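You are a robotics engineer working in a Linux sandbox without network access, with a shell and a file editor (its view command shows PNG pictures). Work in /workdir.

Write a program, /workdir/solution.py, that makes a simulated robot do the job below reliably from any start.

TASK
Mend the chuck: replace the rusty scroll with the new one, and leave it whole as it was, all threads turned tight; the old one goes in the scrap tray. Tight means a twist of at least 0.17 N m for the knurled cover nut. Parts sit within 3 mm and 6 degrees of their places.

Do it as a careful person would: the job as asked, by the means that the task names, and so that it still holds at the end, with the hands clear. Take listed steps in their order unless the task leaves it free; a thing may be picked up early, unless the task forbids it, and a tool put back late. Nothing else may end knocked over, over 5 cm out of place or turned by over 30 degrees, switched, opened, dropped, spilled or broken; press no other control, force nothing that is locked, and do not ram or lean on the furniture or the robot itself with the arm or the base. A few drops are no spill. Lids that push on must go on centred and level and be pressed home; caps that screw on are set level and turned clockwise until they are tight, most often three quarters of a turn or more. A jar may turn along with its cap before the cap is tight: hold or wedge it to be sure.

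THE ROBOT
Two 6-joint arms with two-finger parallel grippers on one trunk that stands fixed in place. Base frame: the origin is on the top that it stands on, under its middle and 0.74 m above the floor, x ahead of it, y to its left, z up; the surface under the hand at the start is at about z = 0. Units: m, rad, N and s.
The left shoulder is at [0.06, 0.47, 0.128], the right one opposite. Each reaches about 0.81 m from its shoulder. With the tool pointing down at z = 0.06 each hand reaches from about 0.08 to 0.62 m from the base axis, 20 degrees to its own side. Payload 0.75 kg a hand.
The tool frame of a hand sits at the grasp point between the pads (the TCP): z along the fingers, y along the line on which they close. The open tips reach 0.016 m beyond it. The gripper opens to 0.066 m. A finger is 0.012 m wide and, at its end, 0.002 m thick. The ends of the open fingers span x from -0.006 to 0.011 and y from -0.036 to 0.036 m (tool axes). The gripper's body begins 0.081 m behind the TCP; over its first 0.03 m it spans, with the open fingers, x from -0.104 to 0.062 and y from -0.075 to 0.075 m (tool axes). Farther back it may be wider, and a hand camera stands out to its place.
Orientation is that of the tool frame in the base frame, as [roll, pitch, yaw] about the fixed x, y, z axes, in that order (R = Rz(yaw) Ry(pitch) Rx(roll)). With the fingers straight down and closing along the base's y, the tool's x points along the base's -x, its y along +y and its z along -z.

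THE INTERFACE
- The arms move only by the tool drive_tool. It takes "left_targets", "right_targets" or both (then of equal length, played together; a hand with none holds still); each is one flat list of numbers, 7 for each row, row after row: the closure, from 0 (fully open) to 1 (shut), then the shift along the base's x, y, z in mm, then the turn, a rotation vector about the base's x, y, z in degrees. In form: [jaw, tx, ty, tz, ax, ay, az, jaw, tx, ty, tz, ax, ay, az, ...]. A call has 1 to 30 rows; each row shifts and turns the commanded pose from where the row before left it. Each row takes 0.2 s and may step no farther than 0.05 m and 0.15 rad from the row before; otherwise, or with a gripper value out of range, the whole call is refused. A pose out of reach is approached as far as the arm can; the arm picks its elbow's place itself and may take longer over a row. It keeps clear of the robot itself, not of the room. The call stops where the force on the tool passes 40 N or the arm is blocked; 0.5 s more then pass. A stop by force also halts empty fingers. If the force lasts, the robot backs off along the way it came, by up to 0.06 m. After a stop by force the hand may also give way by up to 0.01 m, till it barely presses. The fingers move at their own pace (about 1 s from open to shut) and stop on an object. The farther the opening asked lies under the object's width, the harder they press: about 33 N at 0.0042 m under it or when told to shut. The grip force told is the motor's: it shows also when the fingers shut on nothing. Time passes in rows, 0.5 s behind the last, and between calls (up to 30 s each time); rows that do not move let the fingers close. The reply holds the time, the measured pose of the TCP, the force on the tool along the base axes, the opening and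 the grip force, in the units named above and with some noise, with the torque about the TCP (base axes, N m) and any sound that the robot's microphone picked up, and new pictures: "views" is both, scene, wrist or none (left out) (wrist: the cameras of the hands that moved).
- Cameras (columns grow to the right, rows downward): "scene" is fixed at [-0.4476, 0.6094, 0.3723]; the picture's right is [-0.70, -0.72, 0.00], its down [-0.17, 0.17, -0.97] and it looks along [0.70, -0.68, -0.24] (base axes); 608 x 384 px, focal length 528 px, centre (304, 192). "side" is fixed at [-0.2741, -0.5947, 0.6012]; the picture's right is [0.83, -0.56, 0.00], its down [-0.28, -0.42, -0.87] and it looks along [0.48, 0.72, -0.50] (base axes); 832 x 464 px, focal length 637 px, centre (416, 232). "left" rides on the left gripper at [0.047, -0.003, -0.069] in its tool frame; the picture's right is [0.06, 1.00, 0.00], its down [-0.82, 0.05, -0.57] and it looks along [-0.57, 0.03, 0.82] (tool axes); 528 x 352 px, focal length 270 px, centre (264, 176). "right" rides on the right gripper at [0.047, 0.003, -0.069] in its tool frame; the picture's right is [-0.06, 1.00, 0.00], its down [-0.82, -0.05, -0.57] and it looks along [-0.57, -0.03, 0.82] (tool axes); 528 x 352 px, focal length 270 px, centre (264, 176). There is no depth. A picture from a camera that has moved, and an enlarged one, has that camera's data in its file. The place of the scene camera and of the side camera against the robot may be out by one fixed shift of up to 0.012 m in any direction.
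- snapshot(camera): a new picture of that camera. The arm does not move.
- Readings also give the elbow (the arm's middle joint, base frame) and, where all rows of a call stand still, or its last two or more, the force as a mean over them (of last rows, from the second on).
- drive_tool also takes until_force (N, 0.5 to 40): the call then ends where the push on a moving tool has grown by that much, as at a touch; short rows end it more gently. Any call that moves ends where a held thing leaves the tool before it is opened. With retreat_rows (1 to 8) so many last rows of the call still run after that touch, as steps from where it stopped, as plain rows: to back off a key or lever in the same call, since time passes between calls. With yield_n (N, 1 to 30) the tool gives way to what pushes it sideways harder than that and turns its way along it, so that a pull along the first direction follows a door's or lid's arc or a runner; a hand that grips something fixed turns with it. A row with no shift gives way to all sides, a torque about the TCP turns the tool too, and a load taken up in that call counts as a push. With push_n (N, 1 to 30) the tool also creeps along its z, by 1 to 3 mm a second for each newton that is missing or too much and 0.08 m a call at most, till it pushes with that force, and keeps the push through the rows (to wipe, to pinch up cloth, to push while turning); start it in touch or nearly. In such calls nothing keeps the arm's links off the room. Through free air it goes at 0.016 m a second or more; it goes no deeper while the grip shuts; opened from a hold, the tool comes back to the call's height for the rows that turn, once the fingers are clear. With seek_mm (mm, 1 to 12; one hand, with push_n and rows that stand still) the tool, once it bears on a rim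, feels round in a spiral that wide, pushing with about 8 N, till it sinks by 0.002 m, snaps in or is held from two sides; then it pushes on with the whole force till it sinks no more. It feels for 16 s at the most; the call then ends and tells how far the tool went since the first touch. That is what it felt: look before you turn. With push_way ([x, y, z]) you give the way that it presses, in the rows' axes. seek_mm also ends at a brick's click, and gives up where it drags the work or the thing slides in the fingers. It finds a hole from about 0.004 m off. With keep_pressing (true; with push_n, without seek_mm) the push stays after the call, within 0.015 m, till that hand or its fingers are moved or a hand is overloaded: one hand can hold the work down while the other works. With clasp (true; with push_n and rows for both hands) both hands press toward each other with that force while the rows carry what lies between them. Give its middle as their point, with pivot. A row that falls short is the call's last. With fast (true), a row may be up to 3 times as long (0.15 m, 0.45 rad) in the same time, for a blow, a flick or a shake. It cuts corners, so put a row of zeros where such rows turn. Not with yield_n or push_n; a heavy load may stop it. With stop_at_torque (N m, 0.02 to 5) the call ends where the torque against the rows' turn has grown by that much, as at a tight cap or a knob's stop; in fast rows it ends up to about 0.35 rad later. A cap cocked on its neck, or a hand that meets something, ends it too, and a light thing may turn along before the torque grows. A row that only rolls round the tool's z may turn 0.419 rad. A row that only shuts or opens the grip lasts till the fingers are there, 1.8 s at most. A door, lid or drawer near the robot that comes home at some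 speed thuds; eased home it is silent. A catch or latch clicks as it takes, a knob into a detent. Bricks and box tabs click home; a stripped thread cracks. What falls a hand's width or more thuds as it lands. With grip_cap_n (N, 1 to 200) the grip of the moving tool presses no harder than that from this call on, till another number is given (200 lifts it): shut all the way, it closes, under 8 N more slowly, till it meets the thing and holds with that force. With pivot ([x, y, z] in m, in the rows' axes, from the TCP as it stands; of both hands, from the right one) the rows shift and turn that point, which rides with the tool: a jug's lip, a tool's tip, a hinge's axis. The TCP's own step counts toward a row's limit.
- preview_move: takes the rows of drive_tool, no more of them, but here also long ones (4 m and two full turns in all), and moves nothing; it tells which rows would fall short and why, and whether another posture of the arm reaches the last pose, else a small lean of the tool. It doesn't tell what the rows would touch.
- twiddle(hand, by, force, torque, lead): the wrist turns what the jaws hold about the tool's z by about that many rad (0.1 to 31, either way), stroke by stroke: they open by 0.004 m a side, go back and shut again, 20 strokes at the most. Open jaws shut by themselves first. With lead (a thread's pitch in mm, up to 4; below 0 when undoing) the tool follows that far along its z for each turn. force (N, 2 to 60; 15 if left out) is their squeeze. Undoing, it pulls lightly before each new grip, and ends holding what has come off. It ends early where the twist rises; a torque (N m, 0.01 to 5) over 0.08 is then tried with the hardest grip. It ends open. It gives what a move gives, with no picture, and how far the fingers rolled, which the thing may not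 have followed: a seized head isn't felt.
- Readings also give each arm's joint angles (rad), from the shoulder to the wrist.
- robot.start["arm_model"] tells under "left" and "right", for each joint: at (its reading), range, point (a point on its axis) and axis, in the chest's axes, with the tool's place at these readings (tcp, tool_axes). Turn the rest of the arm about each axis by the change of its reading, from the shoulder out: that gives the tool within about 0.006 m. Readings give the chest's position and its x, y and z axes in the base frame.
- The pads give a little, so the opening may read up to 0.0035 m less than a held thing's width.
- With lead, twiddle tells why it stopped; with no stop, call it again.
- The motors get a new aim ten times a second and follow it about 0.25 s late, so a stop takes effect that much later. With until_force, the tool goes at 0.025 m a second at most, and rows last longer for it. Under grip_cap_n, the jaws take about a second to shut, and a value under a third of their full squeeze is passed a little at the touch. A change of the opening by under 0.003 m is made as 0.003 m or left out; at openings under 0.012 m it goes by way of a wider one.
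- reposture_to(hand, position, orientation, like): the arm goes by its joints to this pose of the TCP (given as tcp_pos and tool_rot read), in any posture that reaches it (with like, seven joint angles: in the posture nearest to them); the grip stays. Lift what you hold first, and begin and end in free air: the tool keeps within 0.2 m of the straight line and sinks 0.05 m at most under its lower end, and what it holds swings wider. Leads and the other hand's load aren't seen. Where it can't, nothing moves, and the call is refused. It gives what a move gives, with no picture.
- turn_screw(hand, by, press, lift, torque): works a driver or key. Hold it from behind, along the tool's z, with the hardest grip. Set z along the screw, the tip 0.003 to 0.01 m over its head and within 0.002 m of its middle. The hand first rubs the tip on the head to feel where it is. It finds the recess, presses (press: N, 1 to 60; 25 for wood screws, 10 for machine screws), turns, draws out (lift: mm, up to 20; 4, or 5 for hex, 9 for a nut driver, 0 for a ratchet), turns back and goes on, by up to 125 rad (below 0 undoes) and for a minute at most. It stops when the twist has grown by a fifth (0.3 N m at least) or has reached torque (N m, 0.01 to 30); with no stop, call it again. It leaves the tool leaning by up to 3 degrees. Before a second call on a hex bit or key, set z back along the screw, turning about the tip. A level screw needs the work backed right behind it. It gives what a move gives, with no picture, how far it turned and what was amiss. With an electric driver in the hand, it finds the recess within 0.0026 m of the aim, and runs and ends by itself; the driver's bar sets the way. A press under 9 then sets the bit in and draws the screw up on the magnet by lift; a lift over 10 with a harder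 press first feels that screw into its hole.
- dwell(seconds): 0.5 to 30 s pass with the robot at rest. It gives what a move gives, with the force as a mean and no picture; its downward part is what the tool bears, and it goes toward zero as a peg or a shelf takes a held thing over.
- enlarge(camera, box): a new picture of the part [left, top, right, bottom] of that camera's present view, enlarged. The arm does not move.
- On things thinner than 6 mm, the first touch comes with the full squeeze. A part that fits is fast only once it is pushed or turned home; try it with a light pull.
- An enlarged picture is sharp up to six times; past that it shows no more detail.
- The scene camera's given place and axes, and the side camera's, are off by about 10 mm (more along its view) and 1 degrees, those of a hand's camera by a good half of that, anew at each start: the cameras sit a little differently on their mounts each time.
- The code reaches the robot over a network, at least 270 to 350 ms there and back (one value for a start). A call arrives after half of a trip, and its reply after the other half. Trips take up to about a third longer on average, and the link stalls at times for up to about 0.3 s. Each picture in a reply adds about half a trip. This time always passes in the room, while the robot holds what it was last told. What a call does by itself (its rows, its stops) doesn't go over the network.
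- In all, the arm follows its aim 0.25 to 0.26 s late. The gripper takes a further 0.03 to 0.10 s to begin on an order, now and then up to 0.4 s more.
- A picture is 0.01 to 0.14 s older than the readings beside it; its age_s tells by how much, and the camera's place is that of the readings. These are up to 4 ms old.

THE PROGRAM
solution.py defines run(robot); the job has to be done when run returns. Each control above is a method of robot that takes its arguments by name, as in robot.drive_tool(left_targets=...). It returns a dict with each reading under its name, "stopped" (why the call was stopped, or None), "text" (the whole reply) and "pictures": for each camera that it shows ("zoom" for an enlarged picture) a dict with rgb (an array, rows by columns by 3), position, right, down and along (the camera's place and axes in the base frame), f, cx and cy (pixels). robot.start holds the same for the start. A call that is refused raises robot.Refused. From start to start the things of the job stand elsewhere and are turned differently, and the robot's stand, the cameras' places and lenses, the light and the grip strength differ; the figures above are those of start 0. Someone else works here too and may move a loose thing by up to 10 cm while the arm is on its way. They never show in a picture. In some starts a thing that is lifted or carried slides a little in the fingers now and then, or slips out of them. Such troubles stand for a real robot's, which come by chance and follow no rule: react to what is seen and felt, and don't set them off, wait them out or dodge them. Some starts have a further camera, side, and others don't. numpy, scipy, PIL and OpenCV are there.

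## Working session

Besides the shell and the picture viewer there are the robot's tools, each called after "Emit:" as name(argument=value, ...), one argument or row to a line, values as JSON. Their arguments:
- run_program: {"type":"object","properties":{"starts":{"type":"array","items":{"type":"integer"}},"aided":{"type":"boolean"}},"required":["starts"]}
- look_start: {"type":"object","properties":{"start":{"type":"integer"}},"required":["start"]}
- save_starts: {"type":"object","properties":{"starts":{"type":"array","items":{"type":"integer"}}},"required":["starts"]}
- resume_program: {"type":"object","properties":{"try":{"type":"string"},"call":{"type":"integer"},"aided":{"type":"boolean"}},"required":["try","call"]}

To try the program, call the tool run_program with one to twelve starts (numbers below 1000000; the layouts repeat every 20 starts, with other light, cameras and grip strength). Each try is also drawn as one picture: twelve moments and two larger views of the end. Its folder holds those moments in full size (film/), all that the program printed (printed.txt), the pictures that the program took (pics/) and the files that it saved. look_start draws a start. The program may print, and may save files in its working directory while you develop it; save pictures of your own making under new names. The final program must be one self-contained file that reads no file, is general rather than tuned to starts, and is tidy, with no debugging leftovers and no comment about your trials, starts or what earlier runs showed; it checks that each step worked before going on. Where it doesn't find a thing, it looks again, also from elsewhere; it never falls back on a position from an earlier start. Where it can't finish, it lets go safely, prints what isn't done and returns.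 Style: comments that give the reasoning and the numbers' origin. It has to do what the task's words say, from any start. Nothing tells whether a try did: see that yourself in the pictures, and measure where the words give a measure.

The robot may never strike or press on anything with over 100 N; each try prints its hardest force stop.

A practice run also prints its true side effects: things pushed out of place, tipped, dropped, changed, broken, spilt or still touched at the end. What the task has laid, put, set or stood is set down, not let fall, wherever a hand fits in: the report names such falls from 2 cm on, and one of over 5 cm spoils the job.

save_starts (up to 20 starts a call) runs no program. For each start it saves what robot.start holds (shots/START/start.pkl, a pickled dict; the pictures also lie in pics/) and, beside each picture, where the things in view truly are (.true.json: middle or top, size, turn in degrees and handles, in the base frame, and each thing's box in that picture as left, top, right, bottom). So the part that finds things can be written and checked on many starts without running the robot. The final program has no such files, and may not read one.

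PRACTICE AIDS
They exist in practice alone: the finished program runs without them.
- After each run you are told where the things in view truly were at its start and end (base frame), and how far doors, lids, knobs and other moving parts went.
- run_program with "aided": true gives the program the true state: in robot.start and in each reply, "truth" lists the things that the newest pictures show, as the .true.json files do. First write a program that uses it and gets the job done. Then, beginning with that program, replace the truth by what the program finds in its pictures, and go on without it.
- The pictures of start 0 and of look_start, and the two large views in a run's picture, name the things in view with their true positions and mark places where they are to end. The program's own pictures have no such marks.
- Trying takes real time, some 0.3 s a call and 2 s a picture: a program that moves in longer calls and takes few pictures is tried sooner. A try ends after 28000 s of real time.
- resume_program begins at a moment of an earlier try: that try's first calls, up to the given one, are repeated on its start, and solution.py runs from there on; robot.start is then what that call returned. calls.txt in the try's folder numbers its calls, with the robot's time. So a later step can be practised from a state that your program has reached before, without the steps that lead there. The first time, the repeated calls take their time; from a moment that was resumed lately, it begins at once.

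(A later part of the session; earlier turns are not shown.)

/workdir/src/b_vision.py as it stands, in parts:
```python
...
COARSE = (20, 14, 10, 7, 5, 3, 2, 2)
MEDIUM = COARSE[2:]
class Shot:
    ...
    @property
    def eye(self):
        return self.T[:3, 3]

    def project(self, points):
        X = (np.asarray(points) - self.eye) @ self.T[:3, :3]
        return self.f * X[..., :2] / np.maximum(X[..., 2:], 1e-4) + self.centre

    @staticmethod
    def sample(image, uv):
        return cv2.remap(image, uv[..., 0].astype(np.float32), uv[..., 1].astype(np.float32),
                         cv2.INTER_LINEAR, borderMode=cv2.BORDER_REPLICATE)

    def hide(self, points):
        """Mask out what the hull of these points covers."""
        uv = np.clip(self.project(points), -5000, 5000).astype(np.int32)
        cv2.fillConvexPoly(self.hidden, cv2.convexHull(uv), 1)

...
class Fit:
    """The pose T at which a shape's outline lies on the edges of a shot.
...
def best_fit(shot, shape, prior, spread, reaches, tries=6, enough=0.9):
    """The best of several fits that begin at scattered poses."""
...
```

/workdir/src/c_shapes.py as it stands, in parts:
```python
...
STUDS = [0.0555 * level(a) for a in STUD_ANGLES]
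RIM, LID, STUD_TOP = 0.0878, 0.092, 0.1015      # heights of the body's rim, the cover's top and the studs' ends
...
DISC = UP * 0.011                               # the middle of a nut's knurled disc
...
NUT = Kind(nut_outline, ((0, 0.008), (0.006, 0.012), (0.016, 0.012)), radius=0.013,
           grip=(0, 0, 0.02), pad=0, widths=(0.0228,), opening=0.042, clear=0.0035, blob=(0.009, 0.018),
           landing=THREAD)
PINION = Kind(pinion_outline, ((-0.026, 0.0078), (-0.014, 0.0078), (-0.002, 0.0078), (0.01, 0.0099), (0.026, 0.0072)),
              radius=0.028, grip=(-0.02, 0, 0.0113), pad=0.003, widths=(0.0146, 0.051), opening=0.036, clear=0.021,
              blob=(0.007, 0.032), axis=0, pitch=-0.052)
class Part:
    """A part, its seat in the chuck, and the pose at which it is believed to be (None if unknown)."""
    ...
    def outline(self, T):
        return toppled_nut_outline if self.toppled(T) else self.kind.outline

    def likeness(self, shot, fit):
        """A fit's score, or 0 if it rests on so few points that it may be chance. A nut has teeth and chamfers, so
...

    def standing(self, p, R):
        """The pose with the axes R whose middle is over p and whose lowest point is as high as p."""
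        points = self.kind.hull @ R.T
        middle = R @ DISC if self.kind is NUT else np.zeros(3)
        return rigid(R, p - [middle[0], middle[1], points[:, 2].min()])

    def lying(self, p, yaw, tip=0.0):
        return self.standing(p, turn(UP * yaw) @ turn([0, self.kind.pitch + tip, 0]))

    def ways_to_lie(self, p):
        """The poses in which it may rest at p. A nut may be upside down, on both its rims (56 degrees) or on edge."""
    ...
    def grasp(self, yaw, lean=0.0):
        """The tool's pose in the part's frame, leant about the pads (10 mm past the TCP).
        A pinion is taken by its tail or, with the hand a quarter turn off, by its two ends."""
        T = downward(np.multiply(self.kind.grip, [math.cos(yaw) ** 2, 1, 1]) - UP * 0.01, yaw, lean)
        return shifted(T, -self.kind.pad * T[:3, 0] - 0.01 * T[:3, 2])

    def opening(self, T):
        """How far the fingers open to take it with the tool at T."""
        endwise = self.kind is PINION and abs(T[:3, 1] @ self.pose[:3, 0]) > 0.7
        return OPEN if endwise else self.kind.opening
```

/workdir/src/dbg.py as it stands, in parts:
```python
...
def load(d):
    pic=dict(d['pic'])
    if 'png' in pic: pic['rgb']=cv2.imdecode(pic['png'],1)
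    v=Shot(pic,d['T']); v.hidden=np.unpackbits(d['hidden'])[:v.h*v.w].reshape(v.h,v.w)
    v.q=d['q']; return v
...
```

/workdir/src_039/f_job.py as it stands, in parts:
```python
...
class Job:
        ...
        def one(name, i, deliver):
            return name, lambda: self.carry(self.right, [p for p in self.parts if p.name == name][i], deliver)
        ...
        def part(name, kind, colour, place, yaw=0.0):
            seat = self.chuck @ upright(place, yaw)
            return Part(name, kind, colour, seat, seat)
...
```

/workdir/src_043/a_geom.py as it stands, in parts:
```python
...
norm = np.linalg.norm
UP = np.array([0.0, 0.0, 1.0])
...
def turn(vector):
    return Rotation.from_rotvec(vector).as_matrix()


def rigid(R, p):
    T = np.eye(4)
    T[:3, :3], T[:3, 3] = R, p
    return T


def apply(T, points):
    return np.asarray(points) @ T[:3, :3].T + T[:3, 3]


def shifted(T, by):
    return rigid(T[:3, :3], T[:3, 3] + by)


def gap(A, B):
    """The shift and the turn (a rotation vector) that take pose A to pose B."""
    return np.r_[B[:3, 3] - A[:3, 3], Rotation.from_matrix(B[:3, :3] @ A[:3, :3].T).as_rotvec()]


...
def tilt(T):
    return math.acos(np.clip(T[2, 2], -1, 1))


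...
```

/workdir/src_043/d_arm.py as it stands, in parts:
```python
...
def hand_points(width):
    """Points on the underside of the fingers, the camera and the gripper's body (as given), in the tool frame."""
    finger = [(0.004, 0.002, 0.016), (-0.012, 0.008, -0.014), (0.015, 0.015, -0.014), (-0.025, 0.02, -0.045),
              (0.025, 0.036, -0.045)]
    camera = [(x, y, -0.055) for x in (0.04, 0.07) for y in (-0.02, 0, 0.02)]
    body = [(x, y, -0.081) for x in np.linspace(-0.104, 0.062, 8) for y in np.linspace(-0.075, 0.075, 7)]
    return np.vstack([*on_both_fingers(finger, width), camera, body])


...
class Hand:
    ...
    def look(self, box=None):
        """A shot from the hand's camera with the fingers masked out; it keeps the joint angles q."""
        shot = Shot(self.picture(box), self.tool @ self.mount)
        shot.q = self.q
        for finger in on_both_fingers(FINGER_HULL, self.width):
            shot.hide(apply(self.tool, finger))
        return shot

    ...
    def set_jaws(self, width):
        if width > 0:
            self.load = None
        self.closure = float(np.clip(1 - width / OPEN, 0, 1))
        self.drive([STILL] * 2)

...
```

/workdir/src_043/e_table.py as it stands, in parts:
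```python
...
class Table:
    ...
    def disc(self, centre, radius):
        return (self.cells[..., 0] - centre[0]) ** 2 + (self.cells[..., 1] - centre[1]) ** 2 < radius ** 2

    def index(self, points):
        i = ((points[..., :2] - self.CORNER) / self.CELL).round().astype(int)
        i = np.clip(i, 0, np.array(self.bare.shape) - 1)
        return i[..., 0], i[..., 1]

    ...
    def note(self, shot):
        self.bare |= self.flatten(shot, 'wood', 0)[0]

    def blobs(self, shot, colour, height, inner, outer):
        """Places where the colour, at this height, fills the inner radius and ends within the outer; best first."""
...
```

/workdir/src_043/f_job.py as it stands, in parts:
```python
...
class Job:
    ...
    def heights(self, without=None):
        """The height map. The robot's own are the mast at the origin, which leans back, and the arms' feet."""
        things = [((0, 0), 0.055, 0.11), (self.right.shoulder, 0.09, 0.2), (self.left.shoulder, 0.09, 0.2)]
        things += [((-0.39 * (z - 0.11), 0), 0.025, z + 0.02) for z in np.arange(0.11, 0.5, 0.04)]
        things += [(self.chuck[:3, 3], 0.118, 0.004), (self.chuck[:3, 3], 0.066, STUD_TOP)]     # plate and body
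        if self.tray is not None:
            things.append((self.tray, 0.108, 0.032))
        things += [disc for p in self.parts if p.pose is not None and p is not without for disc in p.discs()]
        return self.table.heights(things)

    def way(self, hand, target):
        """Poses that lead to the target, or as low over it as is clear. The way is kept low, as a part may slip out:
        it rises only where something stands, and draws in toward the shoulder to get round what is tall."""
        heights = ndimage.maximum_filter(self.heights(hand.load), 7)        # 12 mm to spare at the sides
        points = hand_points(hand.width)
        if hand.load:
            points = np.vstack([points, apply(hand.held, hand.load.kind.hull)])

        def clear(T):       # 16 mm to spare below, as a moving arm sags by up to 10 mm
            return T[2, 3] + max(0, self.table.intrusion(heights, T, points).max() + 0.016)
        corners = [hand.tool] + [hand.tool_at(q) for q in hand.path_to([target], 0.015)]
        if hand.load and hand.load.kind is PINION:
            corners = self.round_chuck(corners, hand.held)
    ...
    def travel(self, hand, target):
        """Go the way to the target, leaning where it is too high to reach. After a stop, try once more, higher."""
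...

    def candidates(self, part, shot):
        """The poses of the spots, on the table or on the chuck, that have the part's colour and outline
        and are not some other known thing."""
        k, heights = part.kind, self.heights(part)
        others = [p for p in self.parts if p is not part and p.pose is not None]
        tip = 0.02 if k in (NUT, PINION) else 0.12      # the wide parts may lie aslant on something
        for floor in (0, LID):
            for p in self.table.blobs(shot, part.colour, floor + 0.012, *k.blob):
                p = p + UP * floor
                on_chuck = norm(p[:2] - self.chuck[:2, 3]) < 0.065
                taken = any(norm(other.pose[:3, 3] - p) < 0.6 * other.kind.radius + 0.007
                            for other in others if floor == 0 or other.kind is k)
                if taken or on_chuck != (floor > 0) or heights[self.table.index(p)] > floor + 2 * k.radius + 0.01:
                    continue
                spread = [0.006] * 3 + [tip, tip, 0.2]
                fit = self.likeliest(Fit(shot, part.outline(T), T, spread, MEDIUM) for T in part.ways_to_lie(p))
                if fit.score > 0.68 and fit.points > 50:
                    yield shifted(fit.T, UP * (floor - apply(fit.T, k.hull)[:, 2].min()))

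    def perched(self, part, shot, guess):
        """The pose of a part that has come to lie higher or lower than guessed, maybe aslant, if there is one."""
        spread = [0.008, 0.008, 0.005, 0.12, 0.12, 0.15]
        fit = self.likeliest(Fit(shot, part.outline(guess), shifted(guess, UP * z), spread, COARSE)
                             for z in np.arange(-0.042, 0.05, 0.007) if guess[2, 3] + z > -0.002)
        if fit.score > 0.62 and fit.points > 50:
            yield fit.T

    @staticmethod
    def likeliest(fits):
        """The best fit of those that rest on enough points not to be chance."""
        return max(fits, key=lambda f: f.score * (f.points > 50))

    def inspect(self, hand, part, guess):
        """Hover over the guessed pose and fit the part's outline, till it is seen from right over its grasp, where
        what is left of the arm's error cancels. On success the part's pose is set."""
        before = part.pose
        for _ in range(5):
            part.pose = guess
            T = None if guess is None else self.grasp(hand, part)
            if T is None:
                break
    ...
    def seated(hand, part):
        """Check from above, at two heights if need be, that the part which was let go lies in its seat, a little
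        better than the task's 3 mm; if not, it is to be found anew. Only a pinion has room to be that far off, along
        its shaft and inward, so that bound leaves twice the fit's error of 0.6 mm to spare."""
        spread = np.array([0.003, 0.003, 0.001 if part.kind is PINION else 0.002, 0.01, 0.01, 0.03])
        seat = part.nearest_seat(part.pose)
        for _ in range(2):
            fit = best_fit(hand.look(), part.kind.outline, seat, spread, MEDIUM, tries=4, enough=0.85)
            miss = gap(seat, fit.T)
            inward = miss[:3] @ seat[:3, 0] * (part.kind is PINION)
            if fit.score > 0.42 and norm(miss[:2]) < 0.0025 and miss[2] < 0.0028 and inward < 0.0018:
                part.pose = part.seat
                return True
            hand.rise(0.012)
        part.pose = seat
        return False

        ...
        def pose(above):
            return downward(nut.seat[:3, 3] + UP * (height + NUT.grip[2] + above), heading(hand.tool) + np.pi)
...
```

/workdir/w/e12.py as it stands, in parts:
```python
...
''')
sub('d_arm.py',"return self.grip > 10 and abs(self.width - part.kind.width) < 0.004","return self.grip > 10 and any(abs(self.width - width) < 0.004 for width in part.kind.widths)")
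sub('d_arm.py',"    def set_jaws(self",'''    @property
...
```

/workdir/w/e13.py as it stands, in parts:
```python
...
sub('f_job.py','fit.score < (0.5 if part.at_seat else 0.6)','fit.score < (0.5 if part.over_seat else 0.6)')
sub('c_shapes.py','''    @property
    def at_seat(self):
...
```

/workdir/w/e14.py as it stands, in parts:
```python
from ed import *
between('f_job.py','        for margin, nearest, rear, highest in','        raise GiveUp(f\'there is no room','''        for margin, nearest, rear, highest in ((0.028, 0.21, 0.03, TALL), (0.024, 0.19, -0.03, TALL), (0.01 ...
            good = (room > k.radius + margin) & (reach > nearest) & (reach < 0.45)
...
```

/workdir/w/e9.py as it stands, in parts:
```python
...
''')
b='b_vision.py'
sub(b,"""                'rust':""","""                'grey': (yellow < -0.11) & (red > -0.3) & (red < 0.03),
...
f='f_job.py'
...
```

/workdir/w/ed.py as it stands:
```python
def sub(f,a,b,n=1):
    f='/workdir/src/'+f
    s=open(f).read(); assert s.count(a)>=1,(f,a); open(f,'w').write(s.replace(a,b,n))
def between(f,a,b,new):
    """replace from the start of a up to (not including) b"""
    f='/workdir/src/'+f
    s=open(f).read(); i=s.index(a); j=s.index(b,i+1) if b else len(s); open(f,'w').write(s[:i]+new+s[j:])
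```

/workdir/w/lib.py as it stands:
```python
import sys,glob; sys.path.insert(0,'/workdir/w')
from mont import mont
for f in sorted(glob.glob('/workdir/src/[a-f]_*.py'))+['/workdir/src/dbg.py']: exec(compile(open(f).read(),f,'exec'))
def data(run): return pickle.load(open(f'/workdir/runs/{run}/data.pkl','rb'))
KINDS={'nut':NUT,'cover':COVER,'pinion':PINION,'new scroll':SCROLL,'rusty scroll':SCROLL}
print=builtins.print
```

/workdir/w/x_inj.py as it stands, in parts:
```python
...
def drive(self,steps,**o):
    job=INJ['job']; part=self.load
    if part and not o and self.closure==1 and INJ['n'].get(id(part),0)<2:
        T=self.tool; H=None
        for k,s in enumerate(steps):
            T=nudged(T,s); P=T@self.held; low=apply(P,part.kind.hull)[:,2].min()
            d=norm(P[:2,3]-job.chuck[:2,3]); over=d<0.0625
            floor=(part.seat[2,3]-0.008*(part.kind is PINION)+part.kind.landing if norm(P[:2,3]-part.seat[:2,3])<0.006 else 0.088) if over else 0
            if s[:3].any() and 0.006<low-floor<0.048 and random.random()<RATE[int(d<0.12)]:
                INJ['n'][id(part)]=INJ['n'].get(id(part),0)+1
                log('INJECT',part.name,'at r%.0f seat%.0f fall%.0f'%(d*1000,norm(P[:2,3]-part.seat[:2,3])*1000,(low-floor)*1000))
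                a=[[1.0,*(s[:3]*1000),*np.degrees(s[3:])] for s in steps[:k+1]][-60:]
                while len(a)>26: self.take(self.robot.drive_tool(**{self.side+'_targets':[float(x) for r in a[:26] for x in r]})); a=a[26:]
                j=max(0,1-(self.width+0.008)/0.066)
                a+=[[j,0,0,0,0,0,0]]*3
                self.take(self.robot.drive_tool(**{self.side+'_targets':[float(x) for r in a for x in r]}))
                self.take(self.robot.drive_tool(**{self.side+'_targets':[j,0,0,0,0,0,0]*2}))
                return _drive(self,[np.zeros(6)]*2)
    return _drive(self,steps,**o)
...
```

```bash
cd /workdir && python3 - <<'E'
exec(open('w/ed.py').read())
b='b_vision.py'; c='c_shapes.py'; f='f_job.py'; d='d_arm.py'
between(f,'    def candidates(self','    @staticmethod\n    def measure_held','''    def candidates(self, part, shot):
        """The poses of the spots, on the table or on the chuck, that have the part's colour and outline
        and are not some other known thing; the likeliest first."""
        k, heights, found = part.kind, self.heights(part), []
        others = [p for p in self.parts if p is not part and p.pose is not None]
        tip = 0.02 if k in (NUT, PINION) else 0.12      # the wide parts may lie aslant on something
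        for floor in (0, LID):
            for p in self.table.blobs(shot, part.colour, floor + 0.012, *k.blob):
                p = p + UP * floor
                on_chuck = norm(p[:2] - self.chuck[:2, 3]) < 0.065
                taken = any(norm(other.pose[:3, 3] - p) < 0.6 * other.kind.radius + 0.007
                            for other in others if floor == 0 or other.kind is k)
                if taken or on_chuck != (floor > 0) or heights[self.table.index(p)] > floor + 2 * k.radius + 0.01:
                    continue
                fit = part.likeliest(shot, part.ways_to_lie(p), [0.006] * 3 + [tip, tip, 0.2], MEDIUM)
                found.append((part.likeness(shot, fit), part.standing(part.foot(fit.T, floor), fit.T[:3, :3])))
        return [T for likeness, T in sorted(found, key=lambda item: -item[0]) if likeness > 0.7]

    @staticmethod
    def perched(part, shot, guess):
        """The pose of a part that has come to lie higher or lower than guessed, maybe aslant, if there is one."""
        poses = [shifted(guess, UP * z) for z in np.arange(-0.042, 0.05, 0.007) if guess[2, 3] + z > -0.002]
        fit = part.likeliest(shot, poses, [0.008, 0.008, 0.005, 0.12, 0.12, 0.15], COARSE)
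        if part.likeness(shot, fit) > 0.62:
            yield fit.T

    def inspect(self, hand, part, guess):
        """Hover over the guessed pose and fit the part's outline, till it is seen from right over its grasp, where
        what is left of the arm's error cancels. On success the part's pose is set."""
        before = part.pose
        for _ in range(5):
            part.pose = guess
            T = None if guess is None else self.grasp(hand, part)
            if T is None:
                break
            hand.set_jaws(part.opening(T))
            self.travel(hand, shifted(T, UP * 0.045))
            shot = hand.look()
            self.table.note(shot)
            spread = np.r_[0.005, 0.005, 0.003, [0.06 if tilt(guess) > 0.08 else 0.015] * 2, 0.1]
            fit = best_fit(shot, part.outline(guess), guess, spread, COARSE, tries=8, enough=0.8)
            if part.kind is NUT and not part.at_seat:
                fit = self.way_up(part, shot, fit, spread)
            if part.likeness(shot, fit) < (0.5 if part.over_seat else 0.6):     # the chuck hides some edges
                guess = next(itertools.chain(self.candidates(part, shot), self.perched(part, shot, guess)), None)
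            elif norm(gap(guess, fit.T)[:3]) > 0.008:
                guess = fit.T
            else:
                part.pose = fit.T
                return True
        part.pose = before
        return False

    @staticmethod
    def way_up(nut, shot, fit, spread):
        """The fit for the way in which a loose nut lies. Unless the guessed one leaves no doubt, all are tried.
        Upside down it shows the same two circles as upright and more, so that reading is given a start."""
        fits = [fit]
        if fit.rough_score < 0.93:
            floor = apply(nut.pose, NUT.hull)[:, 2].min()
            fits.append(nut.likeliest(shot, nut.ways_to_lie(nut.foot(fit.T, floor)), spread, COARSE))
        fit = max(fits, key=lambda f: nut.likeness(shot, f))
        T = fit.T @ rigid(turn([0, np.pi, 0]), 2 * DISC)
        flipped = best_fit(shot, nut.outline(T), T, spread, COARSE, tries=3)
        return max(fit, flipped, key=lambda f: nut.likeness(shot, f) + 0.12 * (tilt(f.T) > 2.8))

''')
between(c,'    def standing(self, p, R):','    def lying(self','''    def likeliest(self, shot, poses, spread, reaches):
        """The best of the fits that begin at these poses."""
        fits = (Fit(shot, self.outline(T), T, spread, reaches) for T in poses)
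        return max(fits, key=lambda fit: self.likeness(shot, fit))

    def foot(self, T, height):
        """The point at this height under its middle, when it has the pose T."""
        return np.r_[apply(T, DISC * (self.kind is NUT))[:2], height]

    def standing(self, p, R):
        """The pose with the axes R whose middle is over p and whose lowest point is as high as p."""
        return rigid(R, p - self.foot(rigid(R, [0, 0, 0]), (self.kind.hull @ R[2]).min()))

''')
# height map: rim and studs apart, so that a nut on the cover can be taken
sub(f,'''        things += [(self.chuck[:3, 3], 0.118, 0.004), (self.chuck[:3, 3], 0.066, STUD_TOP)]     # plate and body
''','''        things += [(self.chuck[:3, 3], 0.118, 0.004), (self.chuck[:3, 3], 0.066, RIM)]          # plate and body
        things += [(stud, 0.004, STUD_TOP) for stud in apply(self.chuck, STUDS)]
''')
sub(f,'''        heights = ndimage.maximum_filter(self.heights(hand.load), 7)        # 12 mm to spare at the sides
''','''        studs = self.table.disc(self.chuck[:3, 3], 0.066) * STUD_TOP        # too thin to be met one by one
        heights = ndimage.maximum_filter(np.maximum(self.heights(hand.load), studs), 7)     # 12 mm to spare
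''')
sub(d,'''    finger = [(0.004, 0.002, 0.016), (-0.012, 0.008, -0.014), (0.015, 0.015, -0.014), (-0.025, 0.02, -0.045),
              (0.025, 0.036, -0.045)]''','''    finger = [(0.004, 0.002, 0.016), (-0.006, 0.004, 0.002), (0.011, 0.008, 0.002), (-0.012, 0.008, -0.014),
              (0.015, 0.015, -0.014), (-0.025, 0.02, -0.045), (0.025, 0.036, -0.045)]''')
sub(f,"if fit.score > 0.42 and","if fit.score > 0.35 and")
E
grep -n "likeliest\|hand_points" src/*.py | cut -c1-140; grep -E 'inspect.*nut.* t(17[0-9]|180)' runs/*/log.txt | cut -c1-170 | head -20; grep -h 'seated.*pinion' runs/04[023]*/log.txt | grep -o 's0\.[0-9]*' | sort | uniq -c | head -5;  grep 'seated.*FAIL' runs/0[34]*/log.txt | cut -c1-150 | tail
```

```text
src/c_shapes.py:158:    def likeliest(self, shot, poses, spread, reaches):
src/d_arm.py:35:def hand_points(width):
src/f_job.py:64:        points = hand_points(hand.width)
src/f_job.py:267:        and are not some other known thing; the likeliest first."""
src/f_job.py:279:                fit = part.likeliest(shot, part.ways_to_lie(p), [0.006] * 3 + [tip, tip, 0.2], MEDIUM)
src/f_job.py:287:        fit = part.likeliest(shot, poses, [0.008, 0.008, 0.005, 0.12, 0.12, 0.15], COARSE)
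src/f_job.py:325:            fits.append(nut.likeliest(shot, nut.ways_to_lie(nut.foot(fit.T, floor)), spread, COARSE))
src/f_job.py:434:            cost = (self.table.intrusion(heights, T, hand_points(part.opening(T))) - 0.002).clip(0).sum()
src/f_job.py:532:        points = hand_points(k.opening)
runs/038_start60/log.txt:  353 #171   inspect nut ok pic22 s0.68/154 [213.1 9.6 108.4 y-176 t179.0] true [219  17 100] y72 t180 d[ 18.2 -19.3   6.9]
runs/038_start60/log.txt: 1858 #1130   inspect nut ok pic85 s0.66/144 [209.3 3.3 108.0 y179 t179.0] true [215  11 100] y-75 t180 d[ 19.5 -36.7  10. ]
runs/038_start65/log.txt: 1764 #1098   inspect nut FAIL pic86 s0.54/157 [71.0 -145.7 0.0 y0 t0.2] true [  69 -145    8] y99 t180 d
runs/038_start65/log.txt: 1815 #1109   inspect nut FAIL pic89 s0.60/156 [66.6 -148.6 16.1 y180 t179.7] true [  69 -145    8] y99 t180 d
runs/038_start65/log.txt: 1843 #1115   inspect nut ok pic91 s0.68/136 [70.0 -145.3 17.0 y-180 t177.0] true [  69 -145    8] y99 t180 d[-1.6  3.1  0.9]
runs/038_start65/log.txt: 1874 #1135   inspect nut FAIL pic93 s0.53/150 [70.7 -146.4 0.0 y180 t0.0] true [  70 -146    8] y100 t180 d
runs/038_start65/log.txt: 1908 #1146   inspect nut FAIL pic96 s0.59/104 [72.8 -146.4 0.0 y-0 t0.2] true [  70 -146    8] y100 t180 d
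runs/038_start65/log.txt: 1943 #1155   inspect nut ok pic99 s0.65/150 [69.9 -146.5 17.8 y-180 t177.8] true [  70 -146    8] y100 t180 d[-1.9 -0.1 17.8]
runs/038_start67/log.txt:  370 #189   inspect nut ok pic25 s0.64/104 [198.8 -10.1 112.9 y73 t179.4] true [212 -18 100] y-90 t0 d[-0.6 -0.2 23.6]
runs/038_start67/log.txt:  403 #202   inspect nut ok pic26 s0.73/104 [200.0 -11.3 110.5 y71 t178.7] true [212 -18 100] y-90 t0 d[ 1.2 -1.3 -2.3]
runs/038_start67/log.txt:  430 #213   inspect nut ok pic27 s0.67/104 [199.0 -9.8 112.7 y71 t179.7] true [212 -18 100] y-90 t0 d[-1.   1.5  2.2]
runs/038_start68/log.txt: 1631 #1038   inspect nut ok pic80 s0.67/113 [383.1 -112.9 17.6 y180 t176.4] true [ 363 -102    8] y-91 t180 d[136.3 -90.3 -83.9]
runs/038_start74/log.txt:  435 #216   inspect nut FAIL pic25 s0.46/128 [213.7 -63.8 0.0 y34 t0.0] true [ 220 -112    8] y-121 t180 d
runs/038_start74/log.txt:  476 #229   inspect nut ok pic29 s0.67/163 [197.2 -101.2 16.3 y180 t178.3] true [ 220 -112    8] y-121 t180 d[ 180.2 -174.     9.8]
runs/038_start74/log.txt:  890 #471   inspect nut FAIL pic33 s0.39/104 [204.7 -81.2 0.0 y-163 t0.0] true [ 227 -151    8] y151 t180 d
runs/038_start74/log.txt:  918 #480   inspect nut ok pic36 s0.66/164 [207.0 -140.0 17.0 y180 t178.1] true [ 227 -151    8] y151 t180 d[-1.7 -1.2 17. ]
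runs/038_start77/log.txt:  797 #413   inspect nut ok pic30 s0.68/148 [255.4 -331.4 15.6 y-180 t176.3] true [ 249 -332    8] y-140 t180 d[ 0.4 -0.3 -0.5]
runs/043_start405/log.txt: 1458 #887   inspect first nut ok pic72 s0.65/147 [342.2 -209.0 17.2 y180 t179.5] true [ 344 -205    8] y-21 t180 d[-2.4  1.3  1.1]
      1 s0.42
      1 s0.46
      1 s0.47
      1 s0.49
      1 s0.50
runs/043_start401/log.txt: 1455 #910  seated third pinion FAIL pic69 s0.68/90 d[ 2.   0.7 -0.9] true [142 -48  77] y-30 t90
runs/043_start408/log.txt: 1477 #902  seated third pinion FAIL pic73 s0.64/91 d[ 4.   0.7 -0.8] true [144 -96  77] y151 t90
```

```bash
cd /workdir && cat > w/t_nut13.py <<'E'
exec(open('/workdir/w/lib.py').read())
part=Part('n',NUT,'grey',np.eye(4))
cases=[('038_start60',22,213.1,9.6,92),('038_start60',85,209.3,3.3,92),('038_start65',86,68,-147,0),('038_start65',89,66.6,-148.6,0),('038_start65',91,70,-145.3,0),('038_start65',93,70.7,-146.4,0),('038_start65',96,71,-146.4,0),('038_start65',99,70,-146.5,0),('038_start68',80,383.1,-112.9,0),('038_start74',29,197.2,-101.2,0),('038_start74',36,207,-140,0),('038_start77',30,255.4,-331.4,0),('043_start405',72,342.2,-209,0),
 ('038_start67',25,198.8,-10.1,92),('038_start67',26,200,-11.3,92),('038_start67',27,199,-9.8,92)]
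for run,i,*p in cases:
    shot=load(data(run)[0][i]); out=[]
    for tip in (0,np.pi,np.pi/2):
        g=part.lying(np.array(p)/1000+[0.002,0.001,0],0.3,tip); part.pose=g
        spread=np.r_[0.005,0.005,0.003,[0.06 if tilt(g)>0.08 else 0.015]*2,0.1]
        h=best_fit(shot,part.outline(g),g,spread,COARSE,tries=8,enough=0.8); f=Job.way_up(part,shot,h,spread)
        out.append('%.2f(%.2f)->%.2f t%3.0f'%(part.likeness(shot,h),h.rough_score,part.likeness(shot,f),math.degrees(tilt(f.T))))
    print(run,i,' | '.join(out),[round(math.degrees(tilt(T))) for T in [part.likeliest(shot,part.ways_to_lie(np.array(p)/1000+0.002),[0.006]*3+[0.02,0.02,0.2],MEDIUM).T]])
E
time python3 w/t_nut13.py
```

```text
038_start60 22 0.83(0.88)->0.94 t179 | 0.94(1.00)->0.94 t179 | 0.60(0.70)->0.93 t178 [179]
038_start60 85 0.92(0.88)->1.03 t180 | 1.02(1.00)->1.02 t179 | 0.57(0.56)->1.03 t179 [179]
038_start65 86 0.72(0.73)->0.76 t180 | 0.79(0.90)->0.80 t178 | 0.56(0.68)->0.75 t174 [180]
038_start65 89 0.52(0.66)->0.78 t180 | 0.83(0.94)->0.83 t179 | 0.55(0.67)->0.76 t178 [180]
038_start65 91 0.73(0.71)->0.90 t179 | 0.92(0.94)->0.92 t177 | 0.72(0.73)->0.89 t177 [178]
038_start65 93 0.61(0.62)->0.83 t180 | 0.85(0.93)->0.85 t178 | 0.62(0.70)->0.85 t179 [179]
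038_start65 96 0.79(0.77)->0.96 t180 | 0.99(0.95)->0.99 t179 | 0.63(0.54)->0.97 t179 [180]
038_start65 99 0.60(0.61)->0.82 t179 | 0.85(0.95)->0.85 t178 | 0.53(0.63)->0.84 t178 [178]
038_start68 80 0.58(0.73)->0.76 t180 | 0.79(0.98)->0.79 t176 | 0.49(0.60)->0.78 t177 [90]
038_start74 29 0.67(0.65)->0.94 t179 | 0.94(0.99)->0.94 t178 | 0.71(0.76)->0.94 t178 [179]
038_start74 36 0.69(0.67)->0.92 t179 | 0.92(0.96)->0.92 t178 | 0.62(0.67)->0.92 t178 [179]
038_start77 30 0.70(0.65)->0.99 t179 | 0.97(0.96)->0.97 t177 | 0.74(0.73)->0.93 t177 [179]
043_start405 72 0.50(0.77)->0.72 t180 | 0.72(0.96)->0.72 t180 | 0.51(0.64)->0.71 t180 [179]
038_start67 25 0.99(0.99)->0.99 t  0 | 0.73(0.74)->0.98 t  1 | 0.45(0.51)->0.96 t  0 [0]
038_start67 26 0.98(1.00)->0.98 t  0 | 0.71(0.74)->0.98 t  0 | 0.72(0.78)->0.98 t  0 [0]
038_start67 27 0.97(0.98)->0.97 t  0 | 0.73(0.75)->0.97 t  0 | 0.49(0.56)->0.97 t  0 [0]
real	1m15.744s
user	1m14.088s
sys	0m1.572s
```

```bash
cd /workdir && python3 - <<'E'
exec(open('w/ed.py').read())
f='f_job.py'
sub(f,'''            hand.set_jaws(part.opening(T))
            self.travel(hand, shifted(T, UP * 0.045))
''','''            hand.set_jaws(part.opening(T))
            try:
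                self.travel(hand, shifted(T, UP * 0.045))
            except GiveUp:      # it may yet be seen elsewhere
                break
''')
E
sed -i 's/RATE\[int(d<0.12)\]/RATE[int(d<0.12)]*(2 if part.kind is NUT else 0.5)/' w/x_inj.py; ./mk.sh w/x_inj.py; python3 w/lint.py <(cat src/[a-f]_*.py)
```

```text
unused globals {'run'}
unused members {'__init__'}
unknown attrs {('table', 'mean')}
unused locals nut_outline {'eye'}
unused locals grasps {'self'}
long [] 1697
```

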